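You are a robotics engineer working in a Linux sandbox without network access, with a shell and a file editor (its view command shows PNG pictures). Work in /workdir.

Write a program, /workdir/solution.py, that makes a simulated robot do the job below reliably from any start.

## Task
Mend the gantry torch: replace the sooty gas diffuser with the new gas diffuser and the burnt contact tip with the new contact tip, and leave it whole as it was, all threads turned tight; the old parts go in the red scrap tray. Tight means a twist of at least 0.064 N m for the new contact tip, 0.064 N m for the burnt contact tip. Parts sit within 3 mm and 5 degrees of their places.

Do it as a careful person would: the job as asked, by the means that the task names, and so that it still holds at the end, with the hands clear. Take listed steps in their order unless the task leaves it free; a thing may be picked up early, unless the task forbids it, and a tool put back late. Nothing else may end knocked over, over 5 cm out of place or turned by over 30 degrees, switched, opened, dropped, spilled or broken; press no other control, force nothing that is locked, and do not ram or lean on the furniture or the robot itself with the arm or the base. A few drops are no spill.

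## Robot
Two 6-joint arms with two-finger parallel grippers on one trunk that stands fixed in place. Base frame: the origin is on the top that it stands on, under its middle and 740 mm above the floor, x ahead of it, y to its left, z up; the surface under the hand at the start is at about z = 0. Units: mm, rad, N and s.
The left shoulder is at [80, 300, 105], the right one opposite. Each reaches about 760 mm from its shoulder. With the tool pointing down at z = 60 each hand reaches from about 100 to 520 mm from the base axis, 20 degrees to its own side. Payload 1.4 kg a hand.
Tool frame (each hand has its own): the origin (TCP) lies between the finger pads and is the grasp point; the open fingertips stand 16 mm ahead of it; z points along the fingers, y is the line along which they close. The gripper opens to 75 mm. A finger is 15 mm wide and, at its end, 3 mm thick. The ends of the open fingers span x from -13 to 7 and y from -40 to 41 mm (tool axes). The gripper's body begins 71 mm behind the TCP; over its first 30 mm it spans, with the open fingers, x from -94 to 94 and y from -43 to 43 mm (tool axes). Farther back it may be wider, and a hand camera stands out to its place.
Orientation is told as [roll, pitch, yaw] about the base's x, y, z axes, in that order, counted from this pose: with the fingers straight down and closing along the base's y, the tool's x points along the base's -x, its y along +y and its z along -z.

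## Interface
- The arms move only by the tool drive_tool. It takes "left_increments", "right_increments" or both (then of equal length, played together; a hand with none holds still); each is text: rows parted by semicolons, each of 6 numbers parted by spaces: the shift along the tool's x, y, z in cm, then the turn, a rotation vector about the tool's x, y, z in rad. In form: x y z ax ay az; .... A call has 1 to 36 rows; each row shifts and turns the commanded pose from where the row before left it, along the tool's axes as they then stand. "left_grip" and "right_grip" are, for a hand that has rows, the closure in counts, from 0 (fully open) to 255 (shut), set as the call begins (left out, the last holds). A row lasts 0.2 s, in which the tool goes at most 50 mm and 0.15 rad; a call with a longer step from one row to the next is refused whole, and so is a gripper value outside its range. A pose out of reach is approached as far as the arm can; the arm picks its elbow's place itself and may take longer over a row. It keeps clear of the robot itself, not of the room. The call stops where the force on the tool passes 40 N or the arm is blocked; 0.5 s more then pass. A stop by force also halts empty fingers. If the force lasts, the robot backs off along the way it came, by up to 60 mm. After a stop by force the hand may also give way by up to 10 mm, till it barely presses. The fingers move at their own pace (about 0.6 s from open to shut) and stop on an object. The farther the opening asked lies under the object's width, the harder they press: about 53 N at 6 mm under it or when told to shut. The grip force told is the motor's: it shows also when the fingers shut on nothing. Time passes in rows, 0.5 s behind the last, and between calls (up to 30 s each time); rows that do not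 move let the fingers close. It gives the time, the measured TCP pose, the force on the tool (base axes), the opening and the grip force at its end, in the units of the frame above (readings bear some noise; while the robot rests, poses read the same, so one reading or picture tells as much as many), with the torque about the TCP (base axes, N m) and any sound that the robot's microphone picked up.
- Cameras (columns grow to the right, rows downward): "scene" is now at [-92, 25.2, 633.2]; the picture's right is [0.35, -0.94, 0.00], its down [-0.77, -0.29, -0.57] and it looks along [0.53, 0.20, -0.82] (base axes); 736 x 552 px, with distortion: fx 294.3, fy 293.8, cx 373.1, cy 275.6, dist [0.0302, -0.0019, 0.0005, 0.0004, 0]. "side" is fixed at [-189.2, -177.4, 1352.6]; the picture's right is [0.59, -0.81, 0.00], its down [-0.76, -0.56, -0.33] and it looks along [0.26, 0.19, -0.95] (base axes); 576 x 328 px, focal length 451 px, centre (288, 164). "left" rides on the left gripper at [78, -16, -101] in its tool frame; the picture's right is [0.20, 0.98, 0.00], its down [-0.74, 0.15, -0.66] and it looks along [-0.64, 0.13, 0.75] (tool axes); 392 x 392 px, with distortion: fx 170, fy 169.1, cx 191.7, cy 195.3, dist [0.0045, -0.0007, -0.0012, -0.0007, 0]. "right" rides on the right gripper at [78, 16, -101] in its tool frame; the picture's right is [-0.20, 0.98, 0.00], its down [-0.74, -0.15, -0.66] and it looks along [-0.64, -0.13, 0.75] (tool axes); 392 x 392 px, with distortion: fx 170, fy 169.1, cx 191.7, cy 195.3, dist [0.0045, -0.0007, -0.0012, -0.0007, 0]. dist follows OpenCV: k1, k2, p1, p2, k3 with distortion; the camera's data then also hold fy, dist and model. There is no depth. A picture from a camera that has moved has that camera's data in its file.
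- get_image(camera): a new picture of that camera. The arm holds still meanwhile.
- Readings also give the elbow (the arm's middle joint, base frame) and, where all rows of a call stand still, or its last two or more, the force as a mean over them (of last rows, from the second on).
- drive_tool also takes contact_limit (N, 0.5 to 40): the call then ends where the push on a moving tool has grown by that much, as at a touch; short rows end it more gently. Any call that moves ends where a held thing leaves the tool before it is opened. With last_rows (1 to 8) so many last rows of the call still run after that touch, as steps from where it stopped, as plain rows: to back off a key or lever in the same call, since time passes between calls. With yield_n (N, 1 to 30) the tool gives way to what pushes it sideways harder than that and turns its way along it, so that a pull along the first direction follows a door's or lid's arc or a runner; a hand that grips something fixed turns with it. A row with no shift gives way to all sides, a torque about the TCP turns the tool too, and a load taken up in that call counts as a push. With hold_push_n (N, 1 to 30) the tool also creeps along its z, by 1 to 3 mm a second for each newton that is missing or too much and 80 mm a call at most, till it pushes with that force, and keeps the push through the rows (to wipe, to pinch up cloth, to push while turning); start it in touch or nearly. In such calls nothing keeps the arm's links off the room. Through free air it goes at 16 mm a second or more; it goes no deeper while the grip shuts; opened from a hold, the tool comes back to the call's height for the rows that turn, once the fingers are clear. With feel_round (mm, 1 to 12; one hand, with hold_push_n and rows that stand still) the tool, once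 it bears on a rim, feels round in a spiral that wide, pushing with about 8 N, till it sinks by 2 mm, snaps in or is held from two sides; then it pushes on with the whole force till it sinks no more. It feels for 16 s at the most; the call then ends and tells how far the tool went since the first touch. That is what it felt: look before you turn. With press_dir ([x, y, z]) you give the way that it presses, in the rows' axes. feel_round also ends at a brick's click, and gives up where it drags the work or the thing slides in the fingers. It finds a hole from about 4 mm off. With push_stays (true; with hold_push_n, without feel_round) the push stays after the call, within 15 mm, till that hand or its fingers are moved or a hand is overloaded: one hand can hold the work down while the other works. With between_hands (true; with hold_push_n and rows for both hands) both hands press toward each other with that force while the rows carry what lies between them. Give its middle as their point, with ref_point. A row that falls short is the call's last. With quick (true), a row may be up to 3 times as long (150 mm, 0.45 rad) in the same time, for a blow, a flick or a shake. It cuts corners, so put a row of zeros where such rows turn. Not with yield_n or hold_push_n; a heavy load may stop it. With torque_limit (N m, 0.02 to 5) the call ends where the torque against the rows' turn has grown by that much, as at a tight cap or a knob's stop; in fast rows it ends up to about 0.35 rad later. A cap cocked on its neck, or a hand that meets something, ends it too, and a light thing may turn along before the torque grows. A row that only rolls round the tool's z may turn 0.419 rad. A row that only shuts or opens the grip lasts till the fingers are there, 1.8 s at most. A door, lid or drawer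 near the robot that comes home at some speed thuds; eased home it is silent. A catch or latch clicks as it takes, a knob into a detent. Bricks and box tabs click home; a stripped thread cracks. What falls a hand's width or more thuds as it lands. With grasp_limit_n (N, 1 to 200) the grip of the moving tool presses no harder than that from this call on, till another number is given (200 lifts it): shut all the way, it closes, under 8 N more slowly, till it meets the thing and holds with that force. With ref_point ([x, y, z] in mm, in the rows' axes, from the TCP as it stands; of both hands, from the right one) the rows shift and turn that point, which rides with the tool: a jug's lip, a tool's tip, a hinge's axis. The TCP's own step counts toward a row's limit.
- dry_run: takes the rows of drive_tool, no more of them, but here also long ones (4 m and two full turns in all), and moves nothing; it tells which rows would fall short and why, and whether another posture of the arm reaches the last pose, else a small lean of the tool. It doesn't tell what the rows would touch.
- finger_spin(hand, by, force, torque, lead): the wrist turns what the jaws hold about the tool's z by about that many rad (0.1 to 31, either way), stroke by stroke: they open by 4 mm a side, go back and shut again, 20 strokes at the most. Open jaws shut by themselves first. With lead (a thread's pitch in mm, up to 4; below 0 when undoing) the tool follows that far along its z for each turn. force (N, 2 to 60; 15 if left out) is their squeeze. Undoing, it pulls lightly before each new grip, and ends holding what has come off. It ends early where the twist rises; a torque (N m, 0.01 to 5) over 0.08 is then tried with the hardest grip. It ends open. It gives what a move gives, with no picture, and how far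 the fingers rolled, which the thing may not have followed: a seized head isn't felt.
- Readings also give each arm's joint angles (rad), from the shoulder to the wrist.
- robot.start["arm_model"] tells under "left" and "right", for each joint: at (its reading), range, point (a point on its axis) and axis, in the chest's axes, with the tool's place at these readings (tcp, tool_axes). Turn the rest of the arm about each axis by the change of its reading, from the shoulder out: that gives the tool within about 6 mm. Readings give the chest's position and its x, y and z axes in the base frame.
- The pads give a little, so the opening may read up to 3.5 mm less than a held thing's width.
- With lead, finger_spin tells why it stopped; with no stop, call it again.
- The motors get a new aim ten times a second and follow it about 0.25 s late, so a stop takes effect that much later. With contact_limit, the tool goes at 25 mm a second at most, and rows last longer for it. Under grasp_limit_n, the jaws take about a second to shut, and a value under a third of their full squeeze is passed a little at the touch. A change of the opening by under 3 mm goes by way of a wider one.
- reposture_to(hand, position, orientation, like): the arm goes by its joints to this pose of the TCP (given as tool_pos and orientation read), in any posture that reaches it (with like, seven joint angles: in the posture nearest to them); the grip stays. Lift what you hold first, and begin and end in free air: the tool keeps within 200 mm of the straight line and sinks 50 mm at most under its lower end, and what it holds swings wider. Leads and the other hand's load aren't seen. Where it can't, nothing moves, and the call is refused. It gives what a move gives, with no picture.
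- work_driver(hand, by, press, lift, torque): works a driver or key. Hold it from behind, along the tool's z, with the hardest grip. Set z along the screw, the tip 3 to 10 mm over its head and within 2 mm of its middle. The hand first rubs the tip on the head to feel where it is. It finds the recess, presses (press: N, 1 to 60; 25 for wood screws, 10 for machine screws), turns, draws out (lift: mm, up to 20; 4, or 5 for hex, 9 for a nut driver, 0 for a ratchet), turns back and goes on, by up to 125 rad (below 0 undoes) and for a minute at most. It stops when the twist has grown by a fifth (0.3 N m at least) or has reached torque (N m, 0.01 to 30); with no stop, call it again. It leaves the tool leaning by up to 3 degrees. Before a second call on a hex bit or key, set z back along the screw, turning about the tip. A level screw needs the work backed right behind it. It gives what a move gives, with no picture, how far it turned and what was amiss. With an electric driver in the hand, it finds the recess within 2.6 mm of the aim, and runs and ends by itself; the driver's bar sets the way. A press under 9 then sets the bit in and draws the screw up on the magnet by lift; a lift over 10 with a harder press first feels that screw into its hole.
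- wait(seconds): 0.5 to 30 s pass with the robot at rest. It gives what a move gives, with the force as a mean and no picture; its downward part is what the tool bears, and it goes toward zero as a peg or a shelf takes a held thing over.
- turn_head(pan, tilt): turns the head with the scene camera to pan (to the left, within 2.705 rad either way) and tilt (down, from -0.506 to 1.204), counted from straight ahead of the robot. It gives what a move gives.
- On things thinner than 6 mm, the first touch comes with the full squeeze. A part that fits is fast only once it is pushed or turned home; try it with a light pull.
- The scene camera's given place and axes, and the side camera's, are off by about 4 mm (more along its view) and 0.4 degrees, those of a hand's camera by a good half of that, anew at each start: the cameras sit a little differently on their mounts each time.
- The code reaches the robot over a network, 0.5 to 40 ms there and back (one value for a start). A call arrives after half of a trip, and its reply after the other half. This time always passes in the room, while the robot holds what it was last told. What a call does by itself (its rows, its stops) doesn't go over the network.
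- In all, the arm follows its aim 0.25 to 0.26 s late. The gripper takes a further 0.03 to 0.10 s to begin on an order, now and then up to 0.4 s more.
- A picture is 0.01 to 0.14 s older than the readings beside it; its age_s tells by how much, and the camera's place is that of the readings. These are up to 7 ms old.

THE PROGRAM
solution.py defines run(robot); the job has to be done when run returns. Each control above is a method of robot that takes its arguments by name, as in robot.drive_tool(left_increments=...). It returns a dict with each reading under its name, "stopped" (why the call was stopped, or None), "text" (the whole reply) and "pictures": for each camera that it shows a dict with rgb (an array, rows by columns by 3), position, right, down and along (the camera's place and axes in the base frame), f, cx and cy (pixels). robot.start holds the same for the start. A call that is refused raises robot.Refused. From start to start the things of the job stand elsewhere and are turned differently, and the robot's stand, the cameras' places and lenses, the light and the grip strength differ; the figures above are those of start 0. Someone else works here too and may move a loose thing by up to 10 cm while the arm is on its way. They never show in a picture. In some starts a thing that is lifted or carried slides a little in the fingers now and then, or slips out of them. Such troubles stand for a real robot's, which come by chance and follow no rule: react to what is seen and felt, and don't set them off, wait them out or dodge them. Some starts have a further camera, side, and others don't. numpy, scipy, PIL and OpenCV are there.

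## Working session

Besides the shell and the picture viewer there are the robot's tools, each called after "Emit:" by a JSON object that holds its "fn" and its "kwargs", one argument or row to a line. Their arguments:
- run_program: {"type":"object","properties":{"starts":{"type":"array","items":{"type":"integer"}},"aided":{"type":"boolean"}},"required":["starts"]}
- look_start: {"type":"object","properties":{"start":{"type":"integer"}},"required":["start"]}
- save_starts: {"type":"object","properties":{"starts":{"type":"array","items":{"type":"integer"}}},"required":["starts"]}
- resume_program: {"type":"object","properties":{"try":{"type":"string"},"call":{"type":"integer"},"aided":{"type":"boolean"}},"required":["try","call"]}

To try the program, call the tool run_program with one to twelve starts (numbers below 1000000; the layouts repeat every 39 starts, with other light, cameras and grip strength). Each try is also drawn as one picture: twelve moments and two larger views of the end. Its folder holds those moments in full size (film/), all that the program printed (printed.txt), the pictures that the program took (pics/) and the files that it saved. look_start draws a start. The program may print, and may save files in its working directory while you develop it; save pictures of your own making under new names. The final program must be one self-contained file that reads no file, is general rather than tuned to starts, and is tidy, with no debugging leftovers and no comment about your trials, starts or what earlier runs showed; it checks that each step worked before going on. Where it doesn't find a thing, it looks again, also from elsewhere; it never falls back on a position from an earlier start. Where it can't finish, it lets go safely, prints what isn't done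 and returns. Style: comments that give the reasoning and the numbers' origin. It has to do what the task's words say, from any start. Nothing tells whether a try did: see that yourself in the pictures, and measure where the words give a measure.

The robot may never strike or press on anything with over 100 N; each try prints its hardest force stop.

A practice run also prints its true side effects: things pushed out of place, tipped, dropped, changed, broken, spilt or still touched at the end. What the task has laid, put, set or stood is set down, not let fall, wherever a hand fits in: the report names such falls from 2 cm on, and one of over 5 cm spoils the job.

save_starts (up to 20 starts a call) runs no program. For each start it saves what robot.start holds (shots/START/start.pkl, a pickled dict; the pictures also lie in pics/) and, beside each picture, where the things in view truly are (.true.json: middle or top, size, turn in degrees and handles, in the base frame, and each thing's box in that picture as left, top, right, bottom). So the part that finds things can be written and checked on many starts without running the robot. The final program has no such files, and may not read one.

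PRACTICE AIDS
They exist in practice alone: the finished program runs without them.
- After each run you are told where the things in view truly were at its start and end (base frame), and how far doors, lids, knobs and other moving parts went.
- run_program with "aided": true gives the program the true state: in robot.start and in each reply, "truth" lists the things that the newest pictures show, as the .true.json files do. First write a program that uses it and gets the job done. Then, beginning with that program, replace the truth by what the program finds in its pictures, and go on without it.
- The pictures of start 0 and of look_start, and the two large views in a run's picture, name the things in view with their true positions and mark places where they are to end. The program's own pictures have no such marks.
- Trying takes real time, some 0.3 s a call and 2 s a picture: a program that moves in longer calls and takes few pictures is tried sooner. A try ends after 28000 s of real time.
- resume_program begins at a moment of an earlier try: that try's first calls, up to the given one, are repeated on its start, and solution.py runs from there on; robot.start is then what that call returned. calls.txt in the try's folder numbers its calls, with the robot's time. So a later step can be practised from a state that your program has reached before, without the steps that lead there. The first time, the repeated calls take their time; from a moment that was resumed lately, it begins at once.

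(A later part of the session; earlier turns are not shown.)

View /workdir/runs/066_start406/film.png

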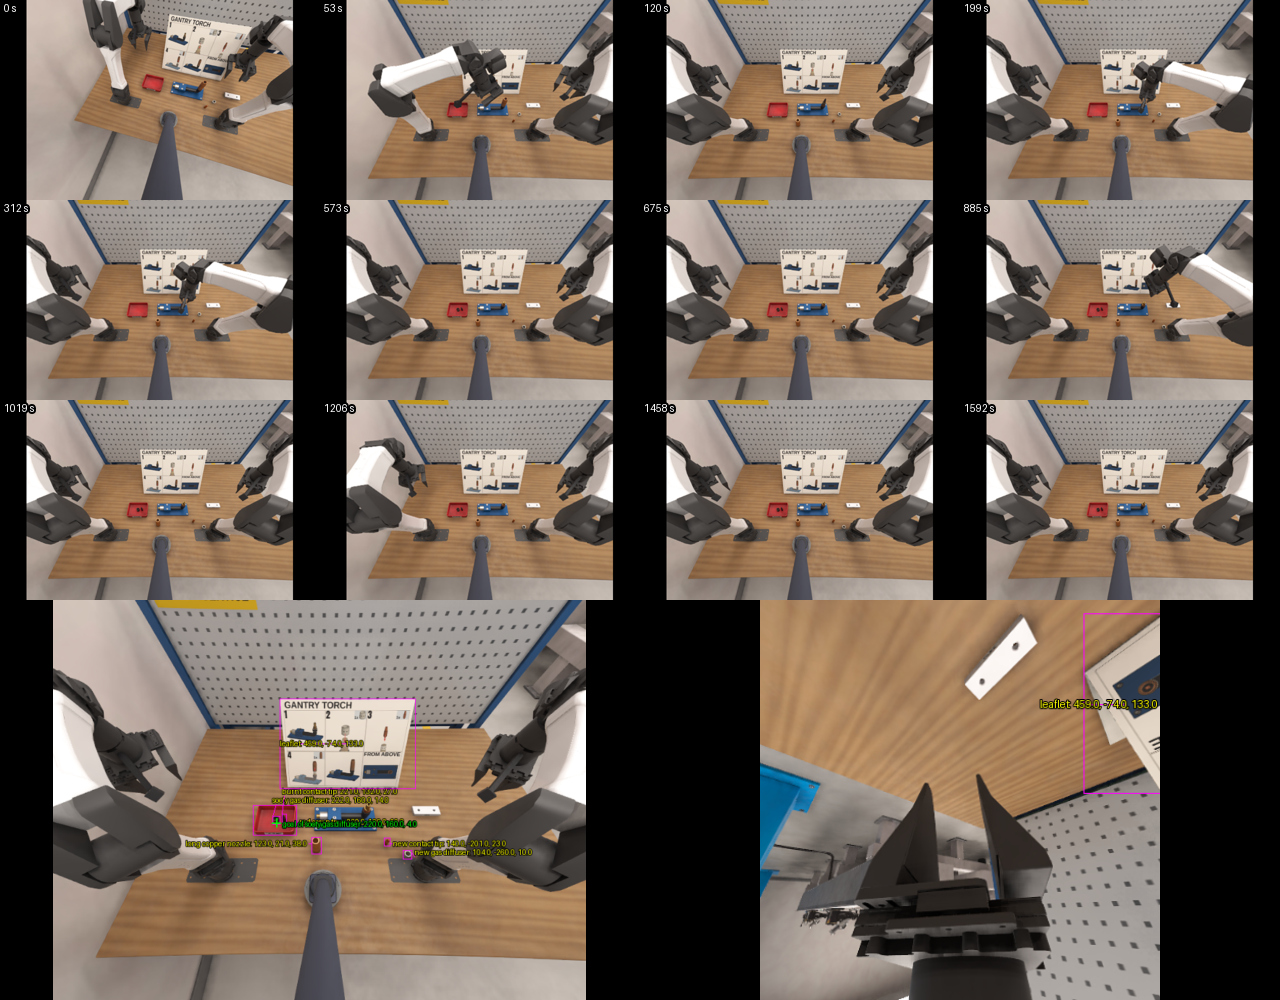

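View /workdir/runs/066_start424/film.png

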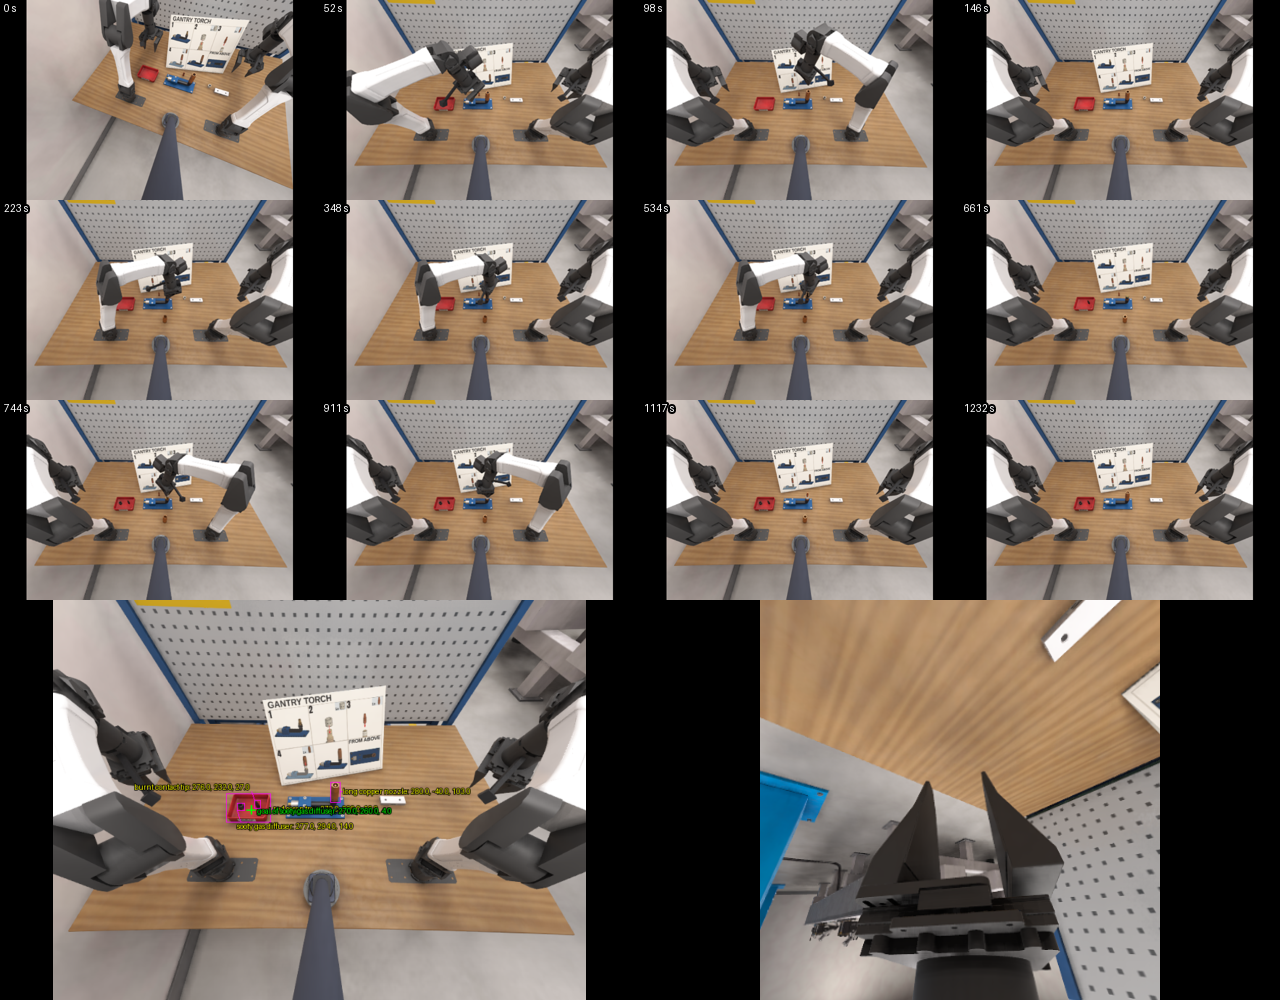

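```bash
cd /workdir; ls runs/066_start406 runs/066_start406/pics | tail -30; sed -n 700,1250p solution.py
```

```text
791_left.json
791_left.png
796_left.json
796_left.png
801_right.json
801_right.png
810_scene.json
810_scene.png
813_right.json
813_right.png
816_right.json
816_right.png
821_left.json
821_left.png
824_left.json
824_left.png
830_right.json
830_right.png
836_right.json
836_right.png
843_right.json
843_right.png
848_left.json
848_left.png
853_left.json
853_left.png
858_left.json
858_left.png
863_right.json
863_right.png
            if max(norm(miss[:2]), abs(miss[2]), norm(miss[3:])) < within:
                break
            levers = weights * np.c_[np.cross(axes, carry(now, point) - points), axes]
            changes = np.array([np.linalg.solve(used @ used.T + 9 * np.eye(6), used @ miss)
                                for used in JOINT_SETS[..., None] * levers])
            changes *= abs(changes) > 0.002  # less would not overcome the friction
            slips = (changes != 0) @ (0.12 * FRICTION_LEAD * norm(levers)) ** 2
            errors = norm(miss - changes @ levers) ** 2 + np.where(changes.any(1), slips, np.inf)
            self.follow([self.link + changes[errors.argmin()]])
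        if norm(goal - carry(self.hand, point)) > 5:
            self.lead, self.rest_lead = leads  # it is held up, so its misses told nothing of friction
            raise Trouble(f"the {self.name} hand does not get to its place")

    def holds(self, part):
        """The pads give by up to 3.5 mm; across its corners a tip is 1.7 mm wider."""
        return -3.5 < self.opening - part.width < 2.5

    def jaws(self, opening, force=200):
        """Sets the opening; shutting on a thing, the jaws press with `force` at most."""
        closure = np.clip(round(255 * (1 - opening / FULL_OPENING)), 0, 255)
        self.send([self.command] * (3 if force == 200 else 7), closure, grasp_limit_n=force)
        return self.opening


# ---------------------------------------------------------------------------
# Room to move: the hand as spheres, everything else as solids
# ---------------------------------------------------------------------------


class Solid:
    """A prism along its frame's z whose section is a rectangle grown by a radius.
    `berth` is how far the hand would like to stay from it."""

    def __init__(self, frame, low, high, half=(0, 0), radius=0.0, berth=12.0):
        self.frame, self.low, self.high = frame, low, high
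        self.half, self.radius, self.berth = np.array(half, float), radius, berth

    def spans(self, place):
        return (abs(carry(inverse(self.frame), place)[:2]) < self.half).all()

    def outline(self):
        """Points on the surface, whose hull is the solid."""
        ring = circle((0, 0, 0), 1, 16)[0] @ turn(UP * 0.01)
        ring = ring * self.radius + np.sign(ring) * [*self.half, 0]
        heights = np.linspace(self.low, self.high, int((self.high - self.low) / 40) + 2)
        return carry(self.frame, (ring + heights[:, None, None] * UP).reshape(-1, 3))


BENCH = Solid(pose(), -50, 0, (2000, 2000), berth=0)
PLATE = Solid(pose((0, 65, 0)), 0, PLATE_TOP, (45, 105), berth=5)
BLACK_NECK = [Solid(along((0, 0, 27), LEFTWARD), 0, 80, radius=12),  # its level run
              Solid(pose(), 23, 50, radius=12.5),  # elbow
              Solid(pose(), 50, 65, radius=14)]  # collar
TORCH = [*BLACK_NECK,
         Solid(pose((0, 102, 0)), 0, 46, (25, 23)),  # clamp
         Solid(along((0, 0, 27), LEFTWARD), 124, 165, radius=17),  # hose nut
         Solid(pose(), 65, 79, radius=11),  # the nozzle's seat
         Solid(pose(), 79, 101, radius=6.5)]  # the tip's holder


def robot_solids(base):
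    """The head's post and the arms' columns, each with its foot. The robot itself refuses
    to bring a hand within some 30 mm of them."""
    return [Solid(base, 0, 30, radius=54, berth=20), Solid(base, 0, 150, radius=34, berth=35),
            Solid(base @ along((0, 0, 130), unit(np.array([-0.55, 0, 1]))), 0, 320, radius=30, berth=35),
            *(Solid(base @ pose((60, y, 0)), 0, 150, radius=52, berth=35) for y in (300, -300)),
            *(Solid(base @ pose((60, y, 0)), 0, 6, (40, 104), berth=4) for y in (300, -300))]


def arm_solids(arm):
    """Upper arm, forearm and hand of an arm at rest."""
    hand, points, _ = arm.chain(arm.link)
    limbs = [Solid(along(a, unit(b - a)), -35, norm(b - a) + 35, radius=56, berth=30)
             for a, b in zip(points[1:3], points[2:4])]
    return limbs + [Solid(hand, -260, 16, (80, 50), 22, berth=35)]


def finger_spheres():
    """One finger, from its outline: x, distance out from the pad's face, z, radius."""
    spheres = []
    for z in 14, 9, 3, -4, -12, -22, -34, -48, -62, -76:
        radius = np.interp(z, [-62, -45, -25, -15, 15], [32, 25, 13, 8, 2.5]) / 2
        back = np.interp(z, [-62, -26, -3, 15], [-70, -37, -21, -5.5]) + radius
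        count = int((6 - radius - back) / max(1.3 * radius, 4)) + 2
        spheres += [(x, radius, z, radius) for x in np.linspace(back, 6 - radius, count)]
    return np.array(spheres)


FINGER = finger_spheres()
BODY = np.array([(x, y, -88, 26) for x in (-76, -46, -16) for y in (-26, 0, 26)]
                + [(-44, 0, -125, 40), (-44, 0, -166, 45), (-56, 0, -205, 58)], float)


def hand_spheres(name, opening):
    """Spheres (x, y, z, radius) round the fingers, the body and the camera on its stalk."""
    finger = FINGER + [0, opening / 2, 0, 0]
    camera = [(82, -16 * SIDE[name], -108, 28), (45, -12 * SIDE[name], -113, 14), (20, -8 * SIDE[name], -117, 14)]
    return np.vstack([finger, finger * [1, -1, 1, 1], BODY, camera])


# The joints' ranges, less what friction makes the command lead; the elbow stays a little bent.
LOWEST = np.array([-2.4, -1.4, 0.55, -1.46, -1.44, -1.99])
HIGHEST = np.array([2.4, 1.9, 2.9, 1.47, 1.44, 1.99])
# Out of the head camera's view of the bench and of the other arm's way, yet inside the
# bench's edge, where a wall may stand.
PARKED = {name: backward(hand_at(turn(UP * 0.6 * side) @ [195, 0, 110], 0.6 * side, 0.3))
          for name, side in SIDE.items()}


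def in_range(link, slack=0.03):
    return link is not None and (link > LOWEST - slack).all() and (link < HIGHEST + slack).all()


def is_parked(arm):
    return abs(arm.link - PARKED[arm.name]).max() < 0.06


class Room:
    """The solids round an arm, for judging its postures and finding ways between them."""

    def __init__(self, arm, solids):
        self.arm = arm
        self.into = np.array([inverse(solid.frame) for solid in solids])
        self.sizes = np.array([[*s.half, s.radius, s.low, s.high] for s in solids]).T[..., None]
        self.berth = np.array([solid.berth for solid in solids])

    def gaps(self, spheres):
        """Each solid's distance from the nearest of some spheres (x, y, z, radius)."""
        x, y, z = np.moveaxis(self.into[:, :3, :3] @ spheres[:, :3].T + self.into[:, :3, 3:], 1, 0)
        half_x, half_y, radius, low, high = self.sizes
        x, y, end = abs(x) - half_x, abs(y) - half_y, np.maximum(low - z, z - high)
        side = np.hypot(np.maximum(x, 0), np.maximum(y, 0)) + np.minimum(np.maximum(x, y), 0) - radius
        distance = np.hypot(np.maximum(side, 0), np.maximum(end, 0)) + np.minimum(np.maximum(side, end), 0)
        return (distance - spheres[:, 3]).min(1)

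    def gaps_at(self, link, spheres):
        """The same for the arm in a posture, with spheres that are given in its tool frame."""
        hand, points, axes = self.arm.chain(link)
        motor = points[4] + 75 * axes[4]  # that of the wrist's side swing juts out along its axis
        limbs = np.c_[[points[2], (points[2] + points[3]) / 2, points[3], motor], [55, 45, 45, 42]]
        return self.gaps(np.vstack([np.c_[carry(hand, spheres[:, :3]), spheres[:, 3]], limbs]))

    def cost(self, hand, spheres, margin=0.0):
        """How awkward a hand pose is: near solids, near the wrist's limits, far stretched or
        folded, or like one that has led to trouble."""
        link = self.arm.angles_for(hand)
        if not in_range(link, 0.03 if self.arm.load else 0):  # a part is never held just as planned
            return np.inf
        gaps = self.gaps_at(link, spheres) - margin
        if gaps.min() < -0.5:
            return np.inf
        return (np.sum(np.maximum(self.berth - gaps, 0) ** 2 / (self.berth + 1)) + link[4] ** 2
                + 0.5 * link[5] ** 2 + 300 * max(link[3] - 1.32, 0) ** 2 + 8 * max(1.2 - link[2], 0) ** 2
                + 40 * max(link[2] - 2.45, 0) ** 2 + 8 * sum(abs(link - other).max() < 0.2 for other in self.arm.troubled))

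    def hides(self, place, hand):
        """Whether a solid stands between a place and the camera of a hand."""
        sight = unit(self.arm.camera_on(hand)[:3, 3] - place)
        return self.gaps(np.c_[place + np.arange(20, 120, 5)[:, None] * sight, np.full(20, 5)]).min() < 0

    def shows_plate(self, hand):
        """Whether a hand's camera sees enough of the plate to measure the arm's errors. Its
        picture reaches 1.15 times the depth to each side, and the plate is 210 mm long."""
        x, y, depth = carry(inverse(self.arm.camera_on(hand)), PLATE.frame[:3, 3])
        return max(abs(x), abs(y)) < 1.5 * depth

    def aloft(self, link, radius):
        """A posture with the same swing and roll that has the hand well above the torch."""
        high = backward(hand_at((radius, 0, 130), 0, 0.45))
        return np.array([link[0], *high[1:5], link[5]])

    def route(self, goal, spheres, margin=0.0):
        """Link angles from the present posture to another: straight if there is room, else
        level with the higher end, else aloft. Nothing is passed nearer than need be."""
        start = self.arm.link
        ends = np.minimum(self.gaps_at(start, spheres), self.gaps_at(goal, spheres))
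        wanted = np.minimum(np.maximum(0.6 * self.berth, 18) + 0.6 * margin, ends) - 1
        hands = [self.arm.chain(link)[0] for link in (start, goal)]
        top = max(hand[2, 3] for hand in hands)
        stops = [[]] + [[self.arm.angles_for(raised(hand, top + more - hand[2, 3])) for hand in hands]
                        for more in (0, 25, 60)]
        stops += [vias for radius in (250, 200, 320) for vias in (
            [self.aloft(goal, radius)], [self.aloft(start, radius)],
            [self.aloft(start, radius), self.aloft(goal, radius)])]
        best = -np.inf, None
        for vias in stops:
            if not all(map(in_range, vias)):
                continue
            corners = [start, *vias, goal]
            # Checked every 0.02 rad, some 8 mm of the hand; a row makes three such steps.
            path = np.vstack([np.linspace(a, b, 3 * int(abs(b - a).max() / 0.06) + 4)[1:]
                              for a, b in zip(corners, corners[1:]) if abs(b - a).max() > 1e-3 or b is goal])
            gaps = np.min([self.gaps_at(link, spheres) for link in path], 0)
            if (gaps >= wanted).all():
                return path[2::3]
            if (gaps >= np.minimum(8, ends - 3)).all():
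                best = max(best, ((gaps - wanted).min(), path[2::3]), key=lambda entry: entry[0])
        return best[1]


# ---------------------------------------------------------------------------
# Finding things: by their colour against the bench's wood, then by their outline
# ---------------------------------------------------------------------------


def disc(radius):
    return cv2.getStructuringElement(cv2.MORPH_ELLIPSE, (2 * radius + 1,) * 2)


def ramp(values, nought, one):
    return np.clip((values - nought) / (one - nought), 0, 1)


def tones(view):
    """Each pixel's redness, coolness and lightness, as logarithms relative to the wood.
    That takes out the light's and the camera's colour cast. The wood's grain stays within
    0.05, 0.1 and 0.3 of zero."""
    red, green, blue = np.moveaxis(view.rgb, -1, 0)
    usual = np.median(view.rgb[(red > 1.35 * blue) & (red < 1.55 * green) & (red > 60)], 0)
    red, green, blue = np.moveaxis(np.log((view.rgb + 4) / (usual + 4)), -1, 0)
    return red - green, blue - red, (red + green + blue) / 3


# Each ramp is centred on a pixel that is half wood. Copper has a redness of 0.3 to 0.55,
# the tray of 0.9 and more; white and grey have a coolness near 0.45, the plate of 1.4.
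def copper(redness, coolness, lightness):
    return ramp(redness, 0.06, 0.2) * ramp(redness, 0.85, 0.7)


def mirroring(redness, coolness, lightness):
    """Copper that mirrors the ceiling is hardly redder than the wood, but warmer by 0.2 and more."""
    return ramp(redness - coolness, 0.1, 0.24) * ramp(redness, 0.02, 0.07) * ramp(redness, 0.85, 0.7)


def scarlet(redness, coolness, lightness):
    return ramp(redness, 0.2, 0.6)


def grey(redness, coolness, lightness):
    return ramp(coolness, 0.1, 0.26) * ramp(coolness, 1.0, 0.8)


def soot(redness, coolness, lightness):
    """Dark in the red channel, which holds even where the tray tints a part."""
    return ramp(lightness + (redness - coolness) / 3, -0.5, -0.9) * ramp(coolness, 1.0, 0.8)


def wood(redness, coolness, lightness):
    return (abs(redness) < 0.12) & (abs(coolness) < 0.2)


def painted(view, pieces, corner=(0, 0), shape=None, fine=1):
    """How much of each pixel (in a window) the hulls of some point sets (world frame) cover."""
    shape = shape or view.rgb.shape[:2]
    canvas = np.zeros((shape[0] * fine, shape[1] * fine), np.uint8)
    for points in pieces:
        points = points[(points - view.eye) @ view.frame[:3, 2] > 15]
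        if len(points) > 2:
            pixels = ((view.project(points) - corner + 0.5) * fine - 0.5) * 16
            cv2.fillConvexPoly(canvas, cv2.convexHull(pixels.round().astype(np.int32)), 255, shift=4)
    return cv2.resize(canvas, shape[::-1], interpolation=cv2.INTER_AREA) / 255


def clear_of(view, pieces):
    """The pixels that the hulls of some point sets leave free, with a pixel to spare."""
    return 1 - cv2.dilate(painted(view, pieces), disc(1))


def centroid(weights):
    moments = cv2.moments(weights.astype(np.float32))
    return np.array([moments["m10"], moments["m01"]]) / (moments["m00"] + 1e-9)


def with_gleam(likeness, shades, radius):
    """Adds the pale gleam along a lying copper part: light pixels in a gap under twice the radius."""
    _, coolness, lightness = shades
    gleam = ramp(lightness, 0.0, 0.1) * ramp(coolness, 0.3, 0.2)
    return np.maximum(likeness, gleam * cv2.morphologyEx(likeness.astype(np.float32), cv2.MORPH_CLOSE, disc(radius)))


def filled(blob):
    return cv2.fillConvexPoly(blob.copy(), cv2.convexHull(np.argwhere(blob > 0.5)[:, ::-1].astype(np.int32)), 1.0)


STEEP_SIGHT = 0.4  # sine; along a flatter line of sight, 1 mm in height is over 2 mm in distance


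class Thing:
    """Something that lies loose on the bench. Its frame has the origin at its foot."""

    def __init__(self, name, tone, pieces, postures):
        self.name, self.tone, self.pieces, self.postures = name, tone, pieces, postures
        self.middle = UP * np.vstack(pieces)[:, 2].max() / 2
        self.frame, self.votes, self.mounted = None, 0, False
        self.refuted = []  # places where it seemed to be, but a close look showed nothing
        self.floors = [BENCH]  # what it may rest on, from the highest down
        self.blank = []  # faces of another colour, which count neither for nor against it

    @property
    def centre(self):
        return carry(self.frame, self.middle)

    def likeness(self, view, shown):
        return self.tone(*tones(view))

    def laid(self, posture, view, pixel):
        """The thing in a posture with its middle at a pixel, on the highest floor that is there."""
        middle = carry(posture, self.middle)
        for floor in self.floors:
            place = view.on_level(pixel, middle[2] + floor.high)
            if floor.spans(place):
                break
        return pose(place - middle) @ posture

    def overlap(self, view, posture, blob, shown, corner, rounds):
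        """Slides the thing's outline onto a blob; gives its frame and their overlap (0 to 1)."""
        pixel = corner + centroid(blob)
        for _ in range(rounds):
            frame = self.laid(posture, view, pixel)
            whole = painted(view, [carry(frame, piece) for piece in self.pieces], corner, blob.shape, 3)
            counted = 1 - painted(view, [carry(frame, face) for face in self.blank if frame[2, 2] > 0.7], corner, blob.shape)
            cover, seen = whole * shown * counted, blob * counted
            if cover.sum() <= 0.3 * whole.sum():
                return frame, 0.0
            pixel = pixel + centroid(seen) - centroid(cover)
        overlap = np.minimum(cover, seen).sum() / np.maximum(cover, seen).sum()
        return self.laid(posture, view, pixel), overlap * (0.8 + 0.2 * (whole * shown).sum() / whole.sum())

    def find(self, view, shown, possible):
        """Looks for the thing among the `shown` pixels, at places for which possible(place) holds.

        In one view a standing part can look like a lying one; so the overlaps of all
        postures add up over the views in which the thing has stayed in its place."""
        likeness = cv2.morphologyEx(self.likeness(view, shown).astype(np.float32), cv2.MORPH_OPEN, disc(1)) * shown
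        count, labels, stats, middles = cv2.connectedComponentsWithStats((likeness > 0.5).astype(np.uint8))
        best = 0.62, None, None  # a round blob overlaps a tip's outline by about a half
        for label in 1 + np.flatnonzero(stats[1:, cv2.CC_STAT_AREA] > 20):
            frame = self.laid(self.postures[0], view, middles[label])
            place = carry(frame, self.middle)
            if view.ray(middles[label])[2] > -0.2 or not possible(place):
                continue
            x, y, width, height, area = stats[label]
            border = max(width, height) // 2 + 4
            corner = np.maximum([x - border, y - border], 0)
            window = np.s_[corner[1]:y + height + border, corner[0]:x + width + border]
            blob = likeness[window] * cv2.dilate((labels[window] == label).astype(np.uint8), np.ones((3, 3)))
            size = painted(view, [carry(frame, piece) for piece in self.pieces], corner, blob.shape).sum()
            if not 0.25 * size < area < 3.5 * size:
                continue
            votes = np.array([self.overlap(view, p, blob, shown[window], corner, 2)[1] for p in self.postures])
            shift = np.nan if self.frame is None else norm((place - self.centre)[:2])
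            stayed, strayed = shift < 30, shift > 140  # someone may move a thing by 100 mm
            votes = votes + 0.5 * stayed * self.votes
            frame, overlap = self.overlap(view, self.postures[votes.argmax()], blob, shown[window], corner, 5)
            overlap += 0.08 * stayed - 0.15 * strayed
            overlap -= 0.12 * sum(norm((place - wrong)[:2]) < 20 for wrong in self.refuted)
            best = max(best, (overlap, frame, votes), key=lambda entry: entry[0])
        if best[1] is not None:
            self.frame, self.votes = best[1:]
        return best[1] is not None


class Box(Thing):
    def __init__(self, name, tone, half, height):
        self.half, self.height = np.array(half, float), height
        super().__init__(name, tone, [Solid(pose(), 0, height, half).outline()],
                         [spun(pose(), np.zeros(3), a) for a in np.radians(np.arange(0, 180, 4))])

    def overlap(self, view, posture, blob, shown, corner, rounds):
        """Labels and holes leave gaps in a box's blob; its hull has none."""
        return super().overlap(view, posture, filled(blob) * shown, shown, corner, rounds)

    def solids(self):
        return [Solid(self.frame, 0, self.height, self.half, 1.0)]


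class Tray(Box):
    FLOOR = 4.0

    def solids(self):
        """Four walls of 3 mm."""
        return [Solid(self.frame @ pose(np.r_[(self.half - 1.5) * way, 0]), 0, self.height,
                      self.half * (1 - abs(way)), 2.5)
                for way in np.array([(1, 0), (-1, 0), (0, 1), (0, -1)])]

    @property
    def floor(self):
        return Solid(self.frame, 0, self.FLOOR, self.half)


class Part(Thing):
    """A round part of the torch: its (height, radius) profile, the height of its foot when
    it is home, the height on it and the width where the fingers hold it, and how far above
    home it rests before it is screwed or pressed on."""

    def __init__(self, name, tone, profile, seat, grip, width, play):
        self.profile, self.seat, self.grip, self.width, self.play = profile, seat, grip, width, play
        self.length, self.radius = np.max(profile, 0)
        rings = [circle(z * UP, r)[0] for z, r in profile]
        lying = pose((0, 0, width / 2), turn(LEFTWARD * np.pi / 2))
        super().__init__(name, tone, [np.vstack(pair) for pair in zip(rings, rings[1:]) if np.ptp(np.vstack(pair)[:, 2])],
                         [pose()] + [spun(lying, np.zeros(3), a) for a in np.radians(np.arange(0, 360, 10))])

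    @property
    def home(self):
        return pose(self.seat * UP)

    @property
    def standing(self):
        return self.frame[2, 2] > 0.7

    def solids(self):
        return [Solid(self.frame, 0, self.length, radius=self.radius)]

    def fit_outline(self, view, arm, frame, spread):
        """Fits the outline, but for what the hand hides. `spread` is the doubt of a step about
        the gripped point. Gives the new frame and the number of edges that agree."""
        into_hand, centre = inverse(arm.hand), pose(self.grip * UP)
        top = self.length - 0.5 if self.blank else np.inf  # a pale rim's inner edge would be taken for its outer

        def edges(moved, reach):
            points, found, normals = turned_edges(view, moved @ inverse(centre), reach, self.profile,
                                                  lambda p: in_hand(carry(into_hand, p), arm.opening, 0.3), top)
            return points - self.grip * UP, found, normals

        step, _, agreeing = match(view, edges, frame @ centre, np.diag(np.r_[spread, 1e-4] ** 2), (8, 6, 4, 3, 2.5), blur=0.7)
        return frame @ centre @ nudge(step) @ inverse(centre), agreeing

    def spheres(self, frame):
        """Spheres along the part and round its rim; a little slim, as it may begin in touch."""
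        radius = self.width / 2 - 1
        core = [(0, 0, z, radius) for z in np.linspace(radius + 1, self.length - radius, int(self.length / radius))]
        rim = np.c_[circle(2 * UP, self.profile[0][1] - 2)[0], np.ones(12)]
        spheres = np.vstack([core, rim])
        return np.c_[carry(frame, spheres[:, :3]), spheres[:, 3]]


class BrightTip(Part):
    """The new tip. Its upper flat may mirror the ceiling; only light pixels count as that, or
    the blurred rim would hide the shoulder that tells its ends apart. Where it mirrors the blue
    plate it is nearly black; so near the plate, black counts as well if it joins on to copper."""

    def likeness(self, view, shown):
        shades = _, coolness, lightness = tones(view)
        own = with_gleam(np.maximum(self.tone(*shades), mirroring(*shades) * ramp(lightness, -0.1, 0.05)), shades, 3)
        near = (painted(view, [Solid(PLATE.frame, 0, 36, PLATE.half, 6).outline()])
                * clear_of(view, [solid.outline() for solid in BLACK_NECK]))
        both = np.maximum(own, near * ramp(lightness, -0.6, -0.9) * ramp(coolness, 1.2, 0.9))
        count, labels = cv2.connectedComponents(cv2.morphologyEx(np.uint8(both * shown > 0.5), cv2.MORPH_OPEN, disc(1)))
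        coppery = np.bincount(labels.ravel(), own.ravel(), count) > 0.25 * np.bincount(labels.ravel(), None, count)
        return np.where(coppery[labels], both, own)


class Nozzle(Part):
    """Lying, the nozzle mirrors the ceiling all along its back."""

    def likeness(self, view, shown):
        shades = tones(view)
        return with_gleam(np.maximum(self.tone(*shades), mirroring(*shades)), shades, 7)

    def overlap(self, view, posture, blob, shown, corner, rounds):
        return super().overlap(view, posture, filled(blob) * shown, shown, corner, rounds)


class WhiteRing(Part):
    """The new diffuser. Its outline is much the same standing or lying and its wall takes on
    the wood's tint, but standing it shows a white rim round a dark bore of 14 mm."""

    def overlap(self, view, posture, blob, shown, corner, rounds):
        frame, overlap = super().overlap(view, posture, blob, shown, corner, rounds)
        if posture[2, 2] < 0.5:
            lit = view.colour(view.project([carry(frame, self.middle) + 8 * UP])).mean() > view.rgb[::4, ::4].mean()
            return frame, 0.8 * overlap * lit
        place = carry(frame, self.middle)
        if unit(view.eye - place)[2] < STEEP_SIGHT and self.frame is not None and norm(place - self.centre) < 20:
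            return frame, overlap  # the rim is seen edge-on, so the outline in the known place has to do
        shifts = np.mgrid[-7:7.1:0.5, -7:7.1:0.5, :1].reshape(3, -1, 1).transpose(1, 2, 0)
        bore, rim, beyond = [
            np.log(view.colour(view.project(circle(self.length * UP, r, 16)[0] + shifts, frame)).mean(-1) + 4)
            for r in (5.2, 8.5, 11.8)]
        best = np.argmax((2 * rim - bore - beyond).mean(1))
        contrast = np.percentile(rim[best] - np.maximum(bore[best], beyond[best]), 30)
        return frame @ pose(shifts[best, 0]), 0.95 * ramp(contrast, -0.1, 0.25) * (overlap > 0.4)


TIP = [(0, 3), (7, 3), (7, 6), (28, 6), (28, 5.2), (45, 3)]  # thread, hexagon, cone
DIFFUSER = [(0, 10), (20, 10)]
NOZZLE = [(0, 12.75), (1, 13.75), (57, 13.75), (76, 10.5)]


def find_torch(view):
    """The torch's frame in the frame of a view from the head, or None.

    The plate is the blue patch of its size; the fit of its edges, washers and nozzle tells
    which end is which."""
    blue = cv2.morphologyEx(is_blue(view.rgb).astype(np.uint8), cv2.MORPH_CLOSE, np.ones((5, 5)))
    count, labels, stats, _ = cv2.connectedComponentsWithStats(blue)
    doubt = np.diag(np.array([15, 15, 4, 0.007, 0.007, 0.06]) ** 2)  # the camera's errors, as told
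    best = 70, None
    for label in 1 + np.flatnonzero(stats[1:, cv2.CC_STAT_AREA] > 500):
        pixels = np.argwhere(labels == label)[:, ::-1]
        middle, sides, degrees = cv2.minAreaRect(view.on_level(pixels, PLATE_TOP)[:, :2].astype(np.float32))
        if abs(max(sides) - 215) > 30 or abs(min(sides) - 100) > 30:
            continue
        for angle in np.radians(degrees + 90 * (sides[0] > sides[1]) + np.array([0, 180])):
            torch = pose((*middle, 0), turn(UP * angle)) @ pose(-65 * LEFTWARD)

            def edges(frame, reach):
                return joined([plate_edges(view, frame, reach, lambda p: in_torch(p, 141)),
                               turned_edges(view, frame, reach, [(z + 65, r) for z, r in NOZZLE],
                                            lambda p: p[..., 2] < 0)])

            step, _, agreeing = match(view, edges, torch, doubt, (5, 4, 3, 2.5))
            best = max(best, (agreeing, torch @ nudge(step)), key=lambda entry: entry[0])
    return best[1]


LEAFLET_WIDTH, LEAFLET_HEIGHT, LEAFLET_LEAN, LEAFLET_LIP = 420, 282, 0.35, 4.5


def find_leaflet(view, possible):
    """The standing leaflet as a solid, from the straight line where its paper meets the wood."""
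    redness, coolness, lightness = tones(view)
    paper = (coolness > 0.2) & (lightness > 0.1)
    bench = (abs(redness) < 0.1) & (abs(coolness) < 0.15)
    rows, columns = np.nonzero(paper[:-4] & ~paper[1:-3] & bench[4:])
    points = view.on_level(np.c_[columns, rows + 0.5], 0)
    points = points[[possible(point) for point in points]]
    best = 60, None, None  # its lower edge is some 150 pixels long, the rack's 40
    for angle in np.radians(np.arange(-60, 60, 0.5)):
        depths = points @ turn(UP * angle)[:, 0]
        on_line = abs(depths - depths[:, None]) < 3
        row = on_line[on_line.sum(1).argmax()]
        best = max(best, (row.sum(), angle, points[row]), key=lambda entry: entry[0])
    if best[1] is None:
        return []
    rotation = turn(UP * best[1])
    depths, across, _ = (best[2] @ rotation).T
    across = across[abs(across - np.median(across)) < 0.65 * LEAFLET_WIDTH]
    frame = pose(rotation @ [depths.mean() - LEAFLET_LIP, (across.min() + across.max()) / 2, 0],
                 rotation @ turn(LEFTWARD * LEAFLET_LEAN))
    half_width = LEAFLET_WIDTH - min(np.ptp(across), LEAFLET_WIDTH) / 2  # allows for a hidden end
    return [Solid(frame @ pose(80 * AHEAD), -10, LEAFLET_HEIGHT + 6, (80, half_width), 6)]


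# ---------------------------------------------------------------------------
# The work cell: what stands where, looking, and getting about
# ---------------------------------------------------------------------------

HEADINGS = np.radians(np.arange(-180, 180, 15))
```

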